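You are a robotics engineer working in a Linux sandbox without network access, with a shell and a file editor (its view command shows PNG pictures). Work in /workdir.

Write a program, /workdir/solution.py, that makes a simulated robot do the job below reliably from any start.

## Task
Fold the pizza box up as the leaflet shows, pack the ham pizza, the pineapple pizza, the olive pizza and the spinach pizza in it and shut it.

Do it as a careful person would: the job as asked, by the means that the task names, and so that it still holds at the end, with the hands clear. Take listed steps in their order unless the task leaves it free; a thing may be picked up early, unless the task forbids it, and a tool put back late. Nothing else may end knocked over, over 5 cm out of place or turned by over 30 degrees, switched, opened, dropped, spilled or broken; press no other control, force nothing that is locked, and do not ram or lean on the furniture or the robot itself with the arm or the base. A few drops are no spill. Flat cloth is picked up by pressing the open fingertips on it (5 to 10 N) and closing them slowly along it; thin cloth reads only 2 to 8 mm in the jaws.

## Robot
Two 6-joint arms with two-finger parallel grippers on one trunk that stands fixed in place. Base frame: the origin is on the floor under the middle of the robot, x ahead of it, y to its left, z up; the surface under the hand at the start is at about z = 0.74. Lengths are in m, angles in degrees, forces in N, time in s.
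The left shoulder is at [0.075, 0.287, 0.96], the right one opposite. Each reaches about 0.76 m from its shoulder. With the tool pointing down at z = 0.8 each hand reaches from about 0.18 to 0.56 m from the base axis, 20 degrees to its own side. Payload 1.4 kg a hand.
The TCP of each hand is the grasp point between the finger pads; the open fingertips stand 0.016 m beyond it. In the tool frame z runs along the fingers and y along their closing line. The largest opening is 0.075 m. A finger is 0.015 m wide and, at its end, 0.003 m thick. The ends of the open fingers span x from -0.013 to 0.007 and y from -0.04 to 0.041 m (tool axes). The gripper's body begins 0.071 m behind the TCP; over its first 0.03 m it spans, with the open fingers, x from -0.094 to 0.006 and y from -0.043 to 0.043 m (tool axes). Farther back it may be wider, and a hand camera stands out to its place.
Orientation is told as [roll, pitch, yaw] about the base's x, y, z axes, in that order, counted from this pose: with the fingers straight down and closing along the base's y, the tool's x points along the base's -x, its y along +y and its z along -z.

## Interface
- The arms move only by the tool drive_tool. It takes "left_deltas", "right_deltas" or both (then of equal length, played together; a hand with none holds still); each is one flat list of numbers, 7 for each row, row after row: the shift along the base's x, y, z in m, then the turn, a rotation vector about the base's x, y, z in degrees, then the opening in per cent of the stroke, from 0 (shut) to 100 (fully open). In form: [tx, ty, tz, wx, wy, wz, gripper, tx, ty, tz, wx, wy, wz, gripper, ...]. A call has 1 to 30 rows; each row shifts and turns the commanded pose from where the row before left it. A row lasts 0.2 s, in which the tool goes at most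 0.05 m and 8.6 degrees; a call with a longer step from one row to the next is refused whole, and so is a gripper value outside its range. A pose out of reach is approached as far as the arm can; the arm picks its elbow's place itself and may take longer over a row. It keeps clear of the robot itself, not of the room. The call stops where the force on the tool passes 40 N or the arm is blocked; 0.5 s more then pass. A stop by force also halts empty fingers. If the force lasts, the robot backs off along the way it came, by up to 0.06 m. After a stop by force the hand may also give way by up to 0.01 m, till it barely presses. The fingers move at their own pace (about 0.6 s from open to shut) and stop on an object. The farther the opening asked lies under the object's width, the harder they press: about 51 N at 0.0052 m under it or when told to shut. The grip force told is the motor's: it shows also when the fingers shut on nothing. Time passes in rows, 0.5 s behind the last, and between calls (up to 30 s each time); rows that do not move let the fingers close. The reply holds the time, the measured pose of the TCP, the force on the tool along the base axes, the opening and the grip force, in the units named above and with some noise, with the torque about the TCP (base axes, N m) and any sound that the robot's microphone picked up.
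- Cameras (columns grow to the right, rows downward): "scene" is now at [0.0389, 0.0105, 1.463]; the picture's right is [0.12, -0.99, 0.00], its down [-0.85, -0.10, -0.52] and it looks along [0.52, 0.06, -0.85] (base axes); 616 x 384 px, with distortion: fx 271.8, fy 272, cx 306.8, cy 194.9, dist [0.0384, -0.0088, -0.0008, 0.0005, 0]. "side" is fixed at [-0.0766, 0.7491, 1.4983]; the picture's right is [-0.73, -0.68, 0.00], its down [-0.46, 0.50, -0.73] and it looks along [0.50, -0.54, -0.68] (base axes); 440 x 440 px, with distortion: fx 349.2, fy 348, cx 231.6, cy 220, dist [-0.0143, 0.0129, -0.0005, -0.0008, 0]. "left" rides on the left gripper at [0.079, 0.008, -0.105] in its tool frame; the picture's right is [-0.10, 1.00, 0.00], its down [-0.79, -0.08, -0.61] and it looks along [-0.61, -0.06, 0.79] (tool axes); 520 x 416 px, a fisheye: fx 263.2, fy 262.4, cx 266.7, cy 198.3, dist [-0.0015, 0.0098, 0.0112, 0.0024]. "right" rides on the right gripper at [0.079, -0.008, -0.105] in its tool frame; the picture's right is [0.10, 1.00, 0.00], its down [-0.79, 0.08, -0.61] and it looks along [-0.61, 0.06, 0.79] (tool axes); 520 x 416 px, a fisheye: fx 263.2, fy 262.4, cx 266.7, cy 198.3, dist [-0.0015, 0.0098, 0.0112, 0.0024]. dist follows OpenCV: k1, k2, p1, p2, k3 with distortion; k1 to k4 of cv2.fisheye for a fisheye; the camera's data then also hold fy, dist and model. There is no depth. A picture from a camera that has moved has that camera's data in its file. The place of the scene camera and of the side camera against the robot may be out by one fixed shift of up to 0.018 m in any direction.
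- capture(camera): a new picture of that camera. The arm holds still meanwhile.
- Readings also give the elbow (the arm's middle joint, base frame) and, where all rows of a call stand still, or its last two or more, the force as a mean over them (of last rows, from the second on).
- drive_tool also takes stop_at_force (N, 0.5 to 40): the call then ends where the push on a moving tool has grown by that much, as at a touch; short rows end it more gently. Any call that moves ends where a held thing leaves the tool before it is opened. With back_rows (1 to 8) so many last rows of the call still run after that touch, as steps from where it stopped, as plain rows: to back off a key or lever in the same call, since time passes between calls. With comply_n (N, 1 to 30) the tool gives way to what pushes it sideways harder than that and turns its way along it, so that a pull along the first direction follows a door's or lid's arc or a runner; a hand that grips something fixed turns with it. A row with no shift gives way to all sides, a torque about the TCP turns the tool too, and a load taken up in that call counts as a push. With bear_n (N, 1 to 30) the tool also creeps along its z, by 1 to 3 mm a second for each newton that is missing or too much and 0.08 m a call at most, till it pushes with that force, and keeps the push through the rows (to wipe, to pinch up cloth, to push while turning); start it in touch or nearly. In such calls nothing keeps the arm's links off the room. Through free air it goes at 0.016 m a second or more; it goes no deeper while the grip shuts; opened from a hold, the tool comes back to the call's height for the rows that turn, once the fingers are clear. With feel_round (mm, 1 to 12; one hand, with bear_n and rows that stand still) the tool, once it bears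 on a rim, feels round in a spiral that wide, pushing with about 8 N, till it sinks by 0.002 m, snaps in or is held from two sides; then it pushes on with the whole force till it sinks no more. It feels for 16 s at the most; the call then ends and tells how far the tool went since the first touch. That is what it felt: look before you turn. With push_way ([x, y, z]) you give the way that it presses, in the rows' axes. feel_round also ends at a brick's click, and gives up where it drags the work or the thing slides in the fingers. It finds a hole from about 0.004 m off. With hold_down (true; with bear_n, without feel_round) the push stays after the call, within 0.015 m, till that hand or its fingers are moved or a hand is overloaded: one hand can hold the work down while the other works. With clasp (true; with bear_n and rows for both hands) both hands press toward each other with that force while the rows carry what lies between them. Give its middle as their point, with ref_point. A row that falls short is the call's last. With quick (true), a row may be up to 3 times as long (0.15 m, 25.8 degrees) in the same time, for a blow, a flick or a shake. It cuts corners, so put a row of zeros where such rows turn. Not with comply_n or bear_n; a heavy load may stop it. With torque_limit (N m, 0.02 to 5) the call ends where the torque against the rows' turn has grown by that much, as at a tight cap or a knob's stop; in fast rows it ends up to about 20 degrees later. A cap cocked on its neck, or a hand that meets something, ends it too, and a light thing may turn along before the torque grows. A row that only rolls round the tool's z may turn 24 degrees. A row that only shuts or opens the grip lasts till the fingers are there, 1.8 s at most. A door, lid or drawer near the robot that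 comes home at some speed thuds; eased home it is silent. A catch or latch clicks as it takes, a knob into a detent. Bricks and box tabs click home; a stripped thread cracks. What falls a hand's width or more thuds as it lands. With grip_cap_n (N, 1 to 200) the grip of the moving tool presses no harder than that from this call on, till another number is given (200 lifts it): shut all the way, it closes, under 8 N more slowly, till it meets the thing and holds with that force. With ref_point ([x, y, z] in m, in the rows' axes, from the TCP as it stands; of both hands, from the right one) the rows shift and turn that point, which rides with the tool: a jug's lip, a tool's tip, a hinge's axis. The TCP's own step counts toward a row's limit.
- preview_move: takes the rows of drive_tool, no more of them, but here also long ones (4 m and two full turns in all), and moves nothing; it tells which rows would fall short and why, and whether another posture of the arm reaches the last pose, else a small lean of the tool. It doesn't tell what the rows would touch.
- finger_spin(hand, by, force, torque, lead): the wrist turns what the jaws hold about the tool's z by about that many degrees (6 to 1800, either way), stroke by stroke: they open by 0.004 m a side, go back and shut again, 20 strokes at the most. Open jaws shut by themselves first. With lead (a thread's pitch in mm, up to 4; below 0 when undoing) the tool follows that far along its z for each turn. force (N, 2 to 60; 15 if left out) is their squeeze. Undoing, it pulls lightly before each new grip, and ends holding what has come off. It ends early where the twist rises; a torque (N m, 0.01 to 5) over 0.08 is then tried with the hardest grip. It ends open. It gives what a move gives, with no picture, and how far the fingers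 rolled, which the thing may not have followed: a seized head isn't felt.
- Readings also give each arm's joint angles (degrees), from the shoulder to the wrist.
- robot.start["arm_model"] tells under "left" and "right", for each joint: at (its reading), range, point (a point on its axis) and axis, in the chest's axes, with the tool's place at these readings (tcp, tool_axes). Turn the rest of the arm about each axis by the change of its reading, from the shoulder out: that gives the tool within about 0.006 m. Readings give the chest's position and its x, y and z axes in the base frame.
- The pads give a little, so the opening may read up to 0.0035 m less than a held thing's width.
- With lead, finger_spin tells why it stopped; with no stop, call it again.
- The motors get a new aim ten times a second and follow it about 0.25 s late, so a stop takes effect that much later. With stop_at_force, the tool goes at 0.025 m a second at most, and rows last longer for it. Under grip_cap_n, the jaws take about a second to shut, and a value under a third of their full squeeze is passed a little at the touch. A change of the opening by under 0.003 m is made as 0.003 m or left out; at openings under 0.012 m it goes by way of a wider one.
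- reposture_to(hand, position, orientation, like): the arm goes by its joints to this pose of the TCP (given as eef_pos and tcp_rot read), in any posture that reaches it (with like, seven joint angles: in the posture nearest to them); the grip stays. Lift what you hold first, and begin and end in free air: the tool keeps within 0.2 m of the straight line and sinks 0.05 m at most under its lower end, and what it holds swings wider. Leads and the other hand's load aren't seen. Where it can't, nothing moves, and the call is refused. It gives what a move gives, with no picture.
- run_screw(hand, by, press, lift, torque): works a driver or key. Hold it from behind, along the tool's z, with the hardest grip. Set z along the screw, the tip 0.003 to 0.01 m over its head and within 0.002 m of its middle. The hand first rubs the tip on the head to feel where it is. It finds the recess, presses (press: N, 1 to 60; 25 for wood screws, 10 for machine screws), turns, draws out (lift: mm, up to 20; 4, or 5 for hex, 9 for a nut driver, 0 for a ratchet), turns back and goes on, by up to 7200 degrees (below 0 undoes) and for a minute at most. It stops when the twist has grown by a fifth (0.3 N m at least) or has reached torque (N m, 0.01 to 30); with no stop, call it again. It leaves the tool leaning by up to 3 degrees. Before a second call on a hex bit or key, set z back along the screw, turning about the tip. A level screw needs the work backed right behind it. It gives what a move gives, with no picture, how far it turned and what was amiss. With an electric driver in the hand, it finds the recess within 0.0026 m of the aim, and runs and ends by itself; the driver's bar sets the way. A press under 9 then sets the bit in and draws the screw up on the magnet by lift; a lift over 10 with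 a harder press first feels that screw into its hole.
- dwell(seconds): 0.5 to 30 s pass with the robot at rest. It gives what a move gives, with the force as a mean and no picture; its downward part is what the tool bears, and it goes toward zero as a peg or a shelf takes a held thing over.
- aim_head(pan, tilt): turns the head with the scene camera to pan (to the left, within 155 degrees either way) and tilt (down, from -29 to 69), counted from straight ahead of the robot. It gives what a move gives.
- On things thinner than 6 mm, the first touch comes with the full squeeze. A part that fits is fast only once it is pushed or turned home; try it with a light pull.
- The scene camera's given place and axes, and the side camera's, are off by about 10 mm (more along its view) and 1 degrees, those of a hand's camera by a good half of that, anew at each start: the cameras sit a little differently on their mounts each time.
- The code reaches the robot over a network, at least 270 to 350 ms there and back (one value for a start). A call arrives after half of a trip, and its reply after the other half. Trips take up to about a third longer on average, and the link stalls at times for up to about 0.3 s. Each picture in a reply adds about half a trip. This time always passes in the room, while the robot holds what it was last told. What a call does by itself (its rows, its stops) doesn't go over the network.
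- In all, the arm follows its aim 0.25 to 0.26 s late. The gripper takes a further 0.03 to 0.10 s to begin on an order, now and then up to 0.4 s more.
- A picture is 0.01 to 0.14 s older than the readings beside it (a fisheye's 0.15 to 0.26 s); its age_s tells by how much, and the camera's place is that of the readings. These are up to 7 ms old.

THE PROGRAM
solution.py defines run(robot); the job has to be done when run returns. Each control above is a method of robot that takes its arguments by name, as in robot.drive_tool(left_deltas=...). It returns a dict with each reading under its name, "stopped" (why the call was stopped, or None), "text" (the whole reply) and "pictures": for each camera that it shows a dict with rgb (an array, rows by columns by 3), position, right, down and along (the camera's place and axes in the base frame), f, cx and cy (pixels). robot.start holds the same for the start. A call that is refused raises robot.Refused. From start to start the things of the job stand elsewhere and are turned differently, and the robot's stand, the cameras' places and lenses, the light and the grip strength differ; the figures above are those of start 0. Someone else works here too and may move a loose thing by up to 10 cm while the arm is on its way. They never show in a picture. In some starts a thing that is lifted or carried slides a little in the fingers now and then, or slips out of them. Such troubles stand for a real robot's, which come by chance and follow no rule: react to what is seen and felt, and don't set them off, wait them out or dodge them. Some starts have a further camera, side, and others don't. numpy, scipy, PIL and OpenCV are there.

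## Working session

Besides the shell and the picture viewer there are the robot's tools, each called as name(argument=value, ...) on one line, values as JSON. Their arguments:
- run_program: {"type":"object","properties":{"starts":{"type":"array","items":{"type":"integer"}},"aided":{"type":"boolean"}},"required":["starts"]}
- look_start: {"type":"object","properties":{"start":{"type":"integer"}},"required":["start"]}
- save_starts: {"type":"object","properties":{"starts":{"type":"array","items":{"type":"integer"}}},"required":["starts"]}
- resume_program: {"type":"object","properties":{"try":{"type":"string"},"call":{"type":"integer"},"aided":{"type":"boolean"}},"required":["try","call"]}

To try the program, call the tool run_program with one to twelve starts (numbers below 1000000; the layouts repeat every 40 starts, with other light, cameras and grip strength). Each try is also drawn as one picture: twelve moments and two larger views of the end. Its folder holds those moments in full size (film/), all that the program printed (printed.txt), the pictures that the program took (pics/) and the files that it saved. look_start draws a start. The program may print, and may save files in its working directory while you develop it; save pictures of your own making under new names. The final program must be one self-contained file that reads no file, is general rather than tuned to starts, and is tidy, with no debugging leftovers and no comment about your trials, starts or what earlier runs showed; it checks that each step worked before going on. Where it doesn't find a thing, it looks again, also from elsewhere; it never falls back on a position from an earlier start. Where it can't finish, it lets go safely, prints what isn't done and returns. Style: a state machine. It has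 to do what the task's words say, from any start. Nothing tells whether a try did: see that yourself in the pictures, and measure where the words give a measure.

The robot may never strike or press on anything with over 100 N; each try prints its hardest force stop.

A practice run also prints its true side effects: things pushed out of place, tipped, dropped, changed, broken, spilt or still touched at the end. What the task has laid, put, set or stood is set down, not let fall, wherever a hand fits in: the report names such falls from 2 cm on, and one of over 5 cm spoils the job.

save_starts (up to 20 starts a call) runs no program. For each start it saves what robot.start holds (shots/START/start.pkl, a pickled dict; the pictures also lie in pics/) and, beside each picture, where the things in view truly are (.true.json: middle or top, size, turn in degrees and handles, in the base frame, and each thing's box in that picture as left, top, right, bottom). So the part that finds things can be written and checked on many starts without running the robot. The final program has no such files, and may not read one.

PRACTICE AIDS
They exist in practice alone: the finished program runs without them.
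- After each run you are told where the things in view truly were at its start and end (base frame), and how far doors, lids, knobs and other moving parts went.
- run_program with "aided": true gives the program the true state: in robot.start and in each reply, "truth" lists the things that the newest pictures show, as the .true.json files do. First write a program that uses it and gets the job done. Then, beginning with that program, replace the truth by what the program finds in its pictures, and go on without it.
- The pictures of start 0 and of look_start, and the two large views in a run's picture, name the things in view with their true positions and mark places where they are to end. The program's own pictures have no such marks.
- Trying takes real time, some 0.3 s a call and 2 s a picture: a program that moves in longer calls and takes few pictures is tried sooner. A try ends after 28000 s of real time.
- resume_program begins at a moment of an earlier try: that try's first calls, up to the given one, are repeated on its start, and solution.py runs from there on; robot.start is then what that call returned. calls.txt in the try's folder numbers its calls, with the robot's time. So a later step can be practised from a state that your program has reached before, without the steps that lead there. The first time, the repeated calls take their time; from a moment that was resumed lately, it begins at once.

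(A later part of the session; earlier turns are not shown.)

View /workdir/tmp/a.png

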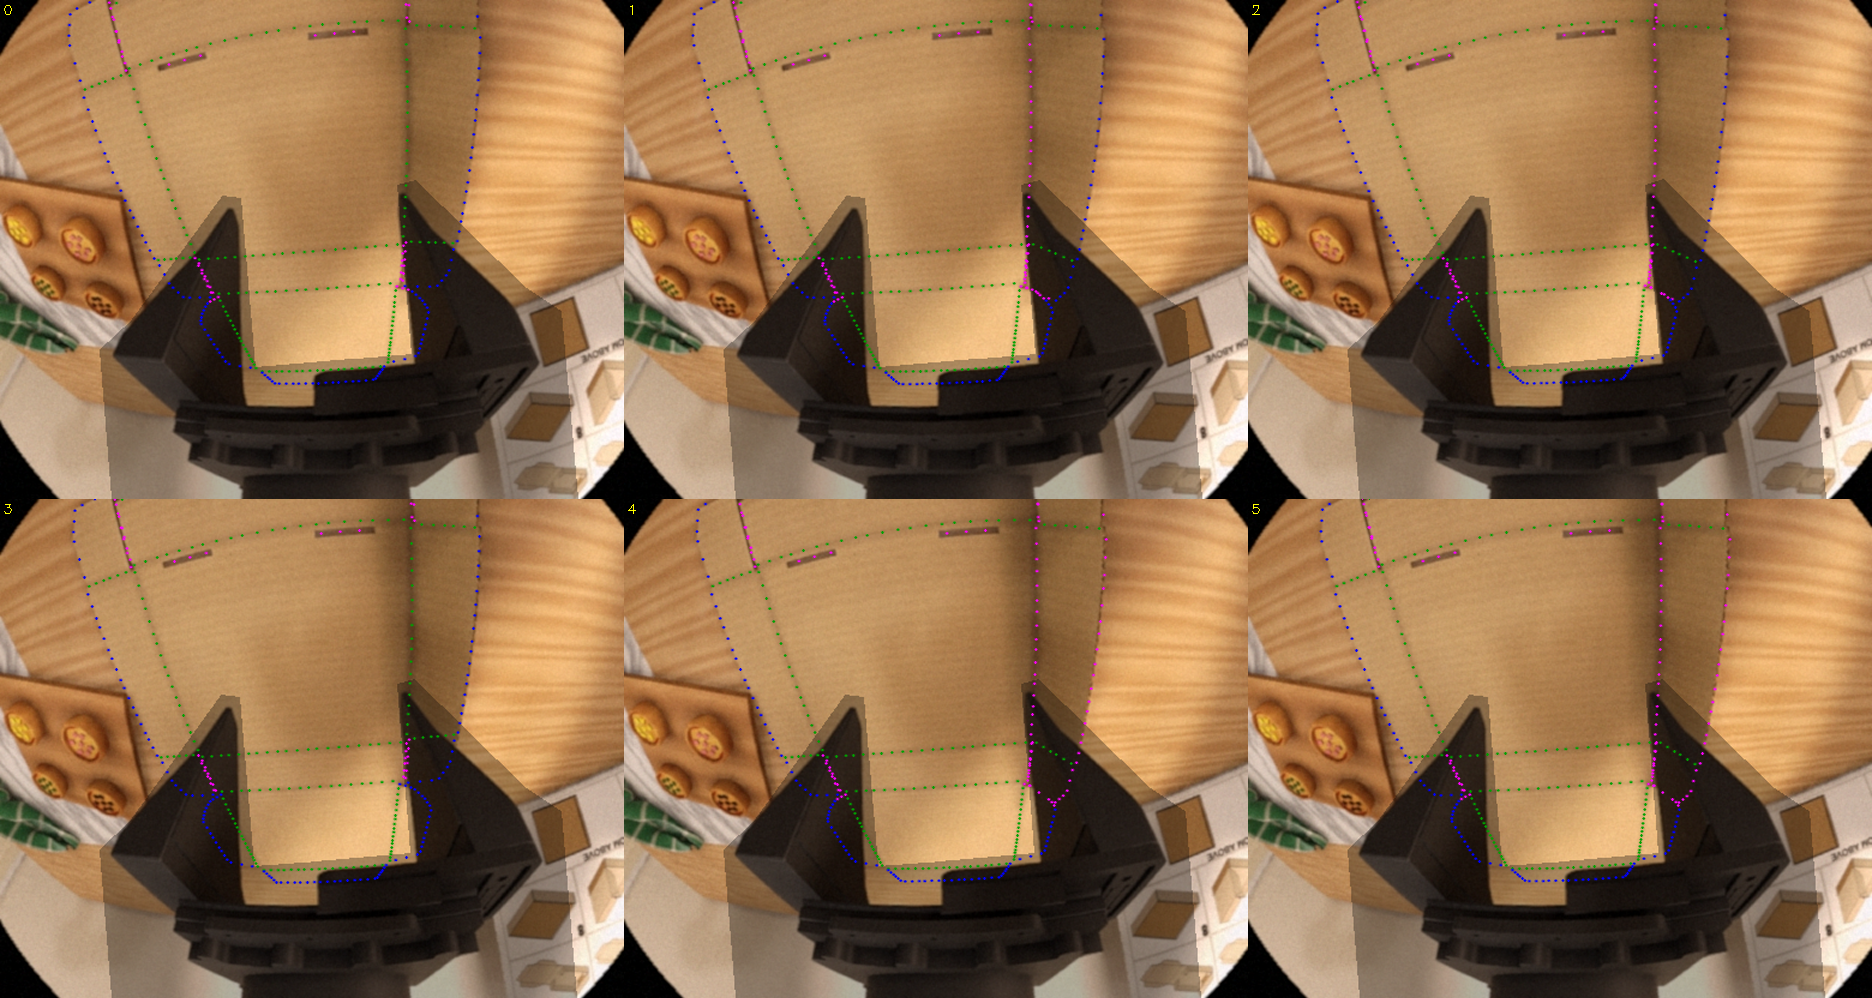

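```bash
cd /workdir && grep -h "SEE.*side" runs/067_start{4,18,26}/dev.txt | cut -c1-110 | head -60
```

```text
27 SEE 27 left left side sh 0.93 1.00 a=-1 err [-6.3  4.6 -0.1]  0.1s
35 SEE 35 left left side sh 0.91 1.00 a=8 err [-6.2  4.   0.8] ls-5 0.9s
43 SEE 43 left left side sh 0.95 1.00 a=14 err [-6.3  4.3  0.7] ls-21 1.3s
51 SEE 51 left left side sh 0.95 1.00 a=5 err [-6.4  3.4  0.8] ls-46 1.3s
59 SEE 59 left left side sh 0.93 1.00 a=4 err [-6.3  2.4  0.5] ls-47 1.1s
67 SEE 67 left left side sh 0.93 1.00 a=4 err [-5.9  2.3  0.4] ls-48 1.0s
75 SEE 75 left left side sh 0.90 0.91 a=5 err [-6.1  3.6  0.2] ls-46 1.0s
83 SEE 83 left left side sh 0.95 0.91 a=5 err [-6.1  2.5  1. ] ls-47 1.0s
91 SEE 91 left left side sh 0.95 1.00 a=5 err [-5.9  2.   0.8] ls-47 1.1s
27 SEE 27 left left side sh 0.98 0.91 a=0 err [ 7.4 -0.3  0.6]  0.2s
35 SEE 35 left left side sh 0.94 0.91 a=0 err [ 6.4 -1.4  0.1]  1.0s
43 SEE 43 left left side sh 0.97 0.91 a=7 err [ 7.3 -1.8 -0.3]  1.1s
51 SEE 51 left left side sh 0.98 0.93 a=34 err [ 7.  -2.2 -0.3]  1.8s
27 SEE 27 left left side sh 0.93 1.00 a=-1 err [-6.  5. -0.]  0.2s
35 SEE 35 left left side sh 0.93 1.00 a=9 err [-7.4  6.8  0.5] ls-4 0.7s
43 SEE 43 left left side sh 0.95 1.00 a=8 err [-6.9  6.3  0.4] ls-28 1.1s
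51 SEE 51 left left side sh 0.87 0.89 a=-4 err [-8.2  6.4  0.6] ls-56 0.9s
59 SEE 59 left left side sh 0.95 1.00 a=49 err [-7.8  5.4  0.3]  0.6s
70 SEE 70 left left side sh 0.94 1.00 a=102 err [-8.7  4.1  0.4] ls+18 lbe+3 0.7s
74 SEE 74 left right side sh 0.83 0.92 a=1 err [-8.1  4.8  0.4] ls+20 lbe+3 0.2s
82 SEE 82 left right side sh 0.84 1.00 a=22 err [-7.7  4.9  0.2] ls+19 rs+8 lbe+3 0.8s
90 SEE 90 left right side sh 0.82 0.82 a=13 err [-8.1  5.4  0.2] ls+18 rs+5 lbe+3 1.0s
98 SEE 98 left right side sh 0.82 0.84 a=11 err [-7.7  5.3  0.2] ls+18 rs+4 lbe+3 1.1s
106 SEE 106 left right side sh 0.84 0.90 a=9 err [-7.6  6.2  0.2] ls+19 lbe+3 1.7s
114 SEE 114 left right side sh 0.87 0.90 a=9 err [-7.2  5.6  0.1] ls+19 lbe+3 1.6s
122 SEE 122 left right side sh 0.84 0.93 a=28 err [-7.2  5.1  0.3] ls+19 rs-5 lbe+3 1.5s
133 SEE 133 left right side sh 0.84 0.90 a=78 err [-8.2  5.4  0.1] ls+19 lbe+3 1.6s
144 SEE 144 left right side sh 0.80 0.69 a=78 err [-6.9  5.7  0.4] ls+18 rs-10 rfe+11 lbe+3 rbe+12 0.6s
```

```bash
cd /workdir && sed -n 14,70p runs/067_start18/dev.txt | cut -c1-130; sed -n '/^74 SEE/,/^122 SEE/p' runs/067_start26/dev.txt | cut -c1-120
```

```text
23 SEE 20 left  sh 0.92 err [ 6.9 -1.   0.4]  0.1s
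23 SEE 23 left  sh 0.90 err [ 6.9 -0.8  0.4]  0.1s
23 offset left [-0.  -0.4  0.4 -2.2 -0.1  0. ] [-1.8 -0.6  0.6 -0.1 -0.7  0.6]
23 == SURVEY 45s [393 75 -2] 
24 CHECKPOINT SIDES
24 ARRANGE Flap left side 3 room 18
25 go L[-26 32 93] e[-3 0 -2] F[-6 5 1] w75/0 |  
27 SEE 27 left left side sh 0.98 0.91 a=0 err [ 7.4 -0.3  0.6]  0.2s
28 go L[-28 79 49] e[-4 1 -3] F[-6 2 2] w75/0 |  
29 do L[-29 78 18] e[-5 0 -4] F[0 1 -3] w75/0 |  
30 do L[-31 103 2] e[-7 0 0] F[-3 2 -17] w75/0 |  
31 do L[-29 76 3] e[-6 1 0] F[0 -4 -22] w36/0 | 393 78 -2 
32 do L[-13 73 85] e[10 -1 5] F[1 1 3] w74/0 |  
33 go L[-25 26 93] e[-2 -3 -2] F[5 -4 0] w74/0 |  
35 SEE 35 left left side sh 0.94 0.91 a=0 err [ 6.4 -1.4  0.1]  1.0s
36 go L[-28 79 49] e[-5 2 -3] F[-6 3 2] w74/0 |  
37 do L[-29 78 19] e[-5 1 -3] F[-1 2 -4] w74/0 |  
38 do L[-31 103 1] e[-7 1 0] F[-1 1 -19] w74/0 |  
39 do L[-28 75 4] e[-6 1 1] F[3 -5 -23] w46/0 | 392 81 -2 ls=10
40 do L[-12 72 84] e[11 -2 4] F[1 1 4] w73/0 |  
41 go L[-25 26 93] e[-3 -2 -2] F[5 -4 0] w73/0 |  
43 SEE 43 left left side sh 0.97 0.91 a=7 err [ 7.3 -1.8 -0.3]  1.1s
44 go L[-27 75 55] e[-4 4 -3] F[-6 3 2] w73/0 |  
45 do L[-27 74 25] e[-5 3 -3] F[0 -1 -3] w73/0 |  
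46 do L[-28 73 2] e[-6 2 -1] F[-3 -4 -18] w73/0 |  
47 do L[-28 66 3] e[-6 -5 0] F[4 -7 -28] w55/7 |  ls=71
48 do L[-13 67 84] e[10 -4 4] F[2 1 3] w73/0 |  ls=34
49 go L[-25 30 93] e[-2 -1 -2] F[6 -4 1] w73/0 |  
51 SEE 51 left left side sh 0.98 0.93 a=34 err [ 7.  -2.2 -0.3]  1.8s
52 go L[-26 66 77] e[-4 3 -3] F[-6 3 2] w73/0 |  
53 do L[-28 65 46] e[-5 3 -4] F[0 0 -2] w73/0 |  
54 do L[-28 64 2] e[-6 1 -1] F[-1 -4 -17] w73/0 |  
55 !! stopped in row 2 (left hand): the force on the tool passed its limit at 40 N (the readings are from after the 
55 SETBACK
56 do L[-33 98 93] e[8 -1 1] F[0 -1 2] w75/0 |  
57 go L[-169 375 238] e[-4 1 -2] F[1 1 5] w75/0 |  
58 CHECKPOINT SIDES
74 SEE 74 left right side sh 0.83 0.92 a=1 err [-8.1  4.8  0.4] ls+20 lbe+3 0.2s
75 go L[-21 -78 53] e[-2 -3 0] F[7 -3 -1] w73/0 |  
76 do L[-22 -78 22] e[-3 -2 -1] F[-1 -1 -3] w73/0 |  
77 do L[-22 -100 2] e[-4 1 0] F[-1 2 -18] w73/0 |  
78 do L[-24 -77 1] e[-4 -2 -2] F[-1 6 -24] w56/9 |  rs=39
79 do L[-13 -79 81] e[6 -1 1] F[0 -1 3] w74/0 | 382 202 -16 rs=14
80 go L[-24 -30 94] e[-4 2 -1] F[-6 1 0] w74/0 |  
82 SEE 82 left right side sh 0.84 1.00 a=22 err [-7.7  4.9  0.2] ls+19 rs+8 lbe+3 0.8s
83 go L[-24 -69 69] e[-6 -2 -1] F[7 -1 0] w74/0 |  
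84 do L[-23 -69 39] e[-5 -3 -2] F[0 0 -3] w74/0 |  
85 do L[-20 -65 2] e[-1 2 -1] F[-2 5 -17] w74/0 |  rs=0
86 do L[-19 -60 0] e[-1 7 -3] F[2 6 -23] w38/0 |  rs=8
87 do L[-9 -68 80] e[9 -1 0] F[1 0 2] w73/0 |  
88 go L[-22 -27 93] e[-4 2 -2] F[-5 1 1] w73/0 |  
90 SEE 90 left right side sh 0.82 0.82 a=13 err [-8.1  5.4  0.2] ls+18 rs+5 lbe+3 1.0s
91 go L[-23 -73 63] e[-4 -4 0] F[7 -2 0] w73/0 |  
92 do L[-23 -72 32] e[-4 -3 -1] F[0 0 -3] w73/0 |  
93 do L[-20 -65 1] e[-1 4 -2] F[-2 3 -17] w74/0 |  rs=0
94 do L[-20 -61 0] e[-1 7 -3] F[3 4 -24] w38/0 |  rs=8
95 do L[-11 -70 81] e[8 -2 1] F[0 -1 2] w73/0 |  
96 go L[-20 -26 94] e[-1 3 -1] F[-7 1 0] w73/0 |  
98 SEE 98 left right side sh 0.82 0.84 a=11 err [-7.7  5.3  0.2] ls+18 rs+4 lbe+3 1.1s
99 go L[-21 -73 59] e[-2 -4 -3] F[7 -3 0] w73/0 |  
100 do L[-22 -73 29] e[-4 -4 -2] F[-1 0 -3] w73/0 |  
101 do L[-20 -66 2] e[-1 3 -1] F[-1 2 -17] w73/1 |  rs=0
102 do L[-20 -61 1] e[-1 7 -2] F[4 6 -23] w38/0 |  rs=7
103 do L[-12 -70 81] e[7 -2 1] F[0 0 2] w74/0 |  
104 go L[-21 -25 94] e[-2 3 -1] F[-7 1 1] w74/0 |  
106 SEE 106 left right side sh 0.84 0.90 a=9 err [-7.6  6.2  0.2] ls+19 lbe+3 1.7s
107 go L[-20 -72 60] e[-2 -3 0] F[7 -3 0] w74/0 |  
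108 do L[-22 -71 29] e[-3 -2 -1] F[0 0 -2] w74/0 |  
109 do L[-20 -66 1] e[-1 3 -2] F[-2 4 -17] w74/0 |  rs=0
110 do L[-20 -62 1] e[-1 6 -2] F[2 6 -23] w38/0 |  rs=7
111 do L[-12 -69 79] e[7 -1 -1] F[0 0 2] w74/0 |  
112 go L[-21 -25 94] e[-2 3 -1] F[-7 0 1] w74/0 |  
114 SEE 114 left right side sh 0.87 0.90 a=9 err [-7.2  5.6  0.1] ls+19 lbe+3 1.6s
115 go L[-21 -70 59] e[-2 -1 -1] F[7 -3 0] w74/0 |  
116 do L[-23 -69 29] e[-5 0 -1] F[0 1 -3] w74/0 |  
117 do L[-18 -68 1] e[0 1 -2] F[-4 5 -18] w73/0 |  
118 do L[-18 -65 0] e[0 5 -3] F[4 6 -26] w58/8 |  rs=71
119 do L[-11 -72 81] e[7 -2 1] F[0 -1 3] w75/0 |  rs=34
120 go L[-21 -26 93] e[-3 4 -2] F[-7 0 1] w75/0 |  
122 SEE 122 left right side sh 0.84 0.93 a=28 err [-7.2  5.1  0.3] ls+19 rs-5 lbe+3 1.5s
```

```bash
cd /workdir && grep -n "share" -B3 -A12 src/dev2.py | head -80
```

```text
92-    b.go('',left=P(-122,25,90,Z(-90),75,1))
93-    f=Flap(b,'left',(-141,20),(-1,0),48,yaw=-90,pitch=0); F=23; d=15; f.slant=0.15
94-    f.level(d,71,F)
95:    f.go('shut',f.pose(d,0,48+d,F,share=0.2,grip=True),cap=16,hold=3)
96-    w=1000*f.a.width
97-    f.go('roll',f.pose(d,-32,w-3,F,grip=True),cap=16)
98-    f.go('off',[f.pose(d,-15,70,5),f.pose(d,-3,75,0,z=12)],hold=1,cap=200)
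99-    d=19; b.frame=b.box()
100-    f.go('land',f.pose(d,-2,75,F),hold=1)
101-    f.go('shut',f.pose(d,-2,66,F,grip=True),cap=12,hold=4)
102-    f.go('roll',f.pose(d,-40,54,F,grip=True),cap=12)
103-    f.go('off',[f.pose(d,-15,70,5),f.pose(d,-3,75,0,z=12)],hold=1,cap=200)
104-    return f
105-def inner3(b,t=12):
106-    f=Flap(b,'left',(-141,22),(-1,0),48,yaw=-90,pitch=0); F=23; d=30; f.slant=0.15; f.t0=1
107-    f.go('',f.pose(d,-2,75,0,z=12))
--
139-    W=f.W; d=18
140-    f.go('',f.pose(d,-3,W+d+7,0,z=90))
141-    f.level(d,W+d+7,F)
142:    f.go('shut',f.pose(d,0,W+d,F,share=0.2,grip=True),cap=cap,hold=3)
143-    w=1000*f.a.width
144-    f.go('roll',f.pose(d,-30,w-3,F,grip=True),cap=cap)
145-    f.a.want.gap=f.a.width
146-    f.go('off',[f.pose(d,-15,70,5),f.pose(d,-3,75,0,z=12)],hold=1,cap=200)
147-    d=24; b.frame=b.box()
148-    f.go('land',f.pose(d,-2,70,F),hold=1)
149-    f.go('shut',f.pose(d,-2,W+d,F,grip=True),cap=11,hold=4)
150-    f.go('roll',f.pose(d,-42,45,F,grip=True),cap=11)
151-    f.a.want.gap=f.a.width
152-    f.go('off',[f.pose(d,-15,70,5),f.pose(d,-3,75,0,z=12)],hold=1,cap=200)
153-def stroke3(b,f,F=23,d=32,t=12):
154-    b.frame=b.box()
```

```bash
cd /workdir && grep -n "class Flap" -A42 src/dev1.py src/dev2.py | cut -c1-220 | head -70; grep -h "level\|share" runs/05[4-5]*/printed.txt | head -30
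```

```text
src/dev1.py:69:class Flap:
src/dev1.py-70-    def __init__(s,b,h,c,n,W,yaw=0,pitch=0):
src/dev1.py-71-        s.b,s.h,s.W=b,h,W; s.c=np.array([*c,0.]); s.n=np.array([*n,0.]); s.a=b.arms[h]
src/dev1.py-72-        y=Z(yaw)[:,1]; s.f=-np.sign(y@s.n); s.base=Z(yaw)@Y(pitch); s.t0=0; s.slant=0
src/dev1.py-73-    def pose(s,d,t,gap,F,z=3,share=0,**k):
src/dev1.py-74-        R=lean(s.n,t+s.t0)@s.base; p=s.c-d*s.n+z*UP-s.f*share*gap*R[:,1]
src/dev1.py-75-        return s.b.P(*p,R,gap,s.f*(1-2*share),F=-F*(UP+s.slant*s.n),**k)
src/dev1.py-76-    def go(s,tag,p,**k): return s.b.go(tag,**{s.h:p},**k)
src/dev1.py-77-    def share(s,r,F):
src/dev1.py-78-        m=s.b.frame[1].T@np.array(r[s.h+'_moment']); return 0.5-m@np.cross(UP,s.n)/(F*s.a.width)
src/dev1.py-79-    def level(s,d,gap,F,t=-3):
src/dev1.py-80-        s.go('',s.pose(d,t,gap,0,50),hold=1)
src/dev1.py-81-        r=s.go('land',[s.pose(d,t,gap,0,8,sp=0.1),s.pose(d,t,gap,F)],hold=1)
src/dev1.py-82-        for k in range(14):
src/dev1.py-83-            t+=1; r=s.go('',s.pose(d,t,gap,F,share=0.2))
src/dev1.py-84-            if s.share(r,F)>0.25: break
src/dev1.py-85-        print('level',t,'%.2f'%s.share(r,F)); s.t0+=t
src/dev1.py-86-def ear_path(b,side,end,angles,r=38,h=33,tilt=20,pitch=0,ths=72):
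src/dev1.py-87-    e1=np.array([end,0,0.]); e2=np.array([0,side*cos(ths),sin(ths)]); e3=np.array([0,-side*sin(ths),cos(ths)])
src/dev1.py-88-    out=[]
src/dev1.py-89-    for a in angles:
src/dev1.py-90-        d=cos(a)*e1+sin(a)*e3; t=-sin(a)*e1+cos(a)*e3
src/dev1.py-91-        back=1.5+7*abs(cos(a))+(14 if t[0]>0 else 4)*abs(sin(a))
src/dev1.py-92-        p=np.array([86*end,94*side,1.5])+h*e2+r*d-back*t
src/dev1.py-93-        out.append(b.P(*p,lean((0,side),tilt)@Y(pitch),F=t*(1.5 if a>0 else 0),sp=0.08))
src/dev1.py-94-    return out
level 3 0.30
level 2 0.69
level 2 1.05
```

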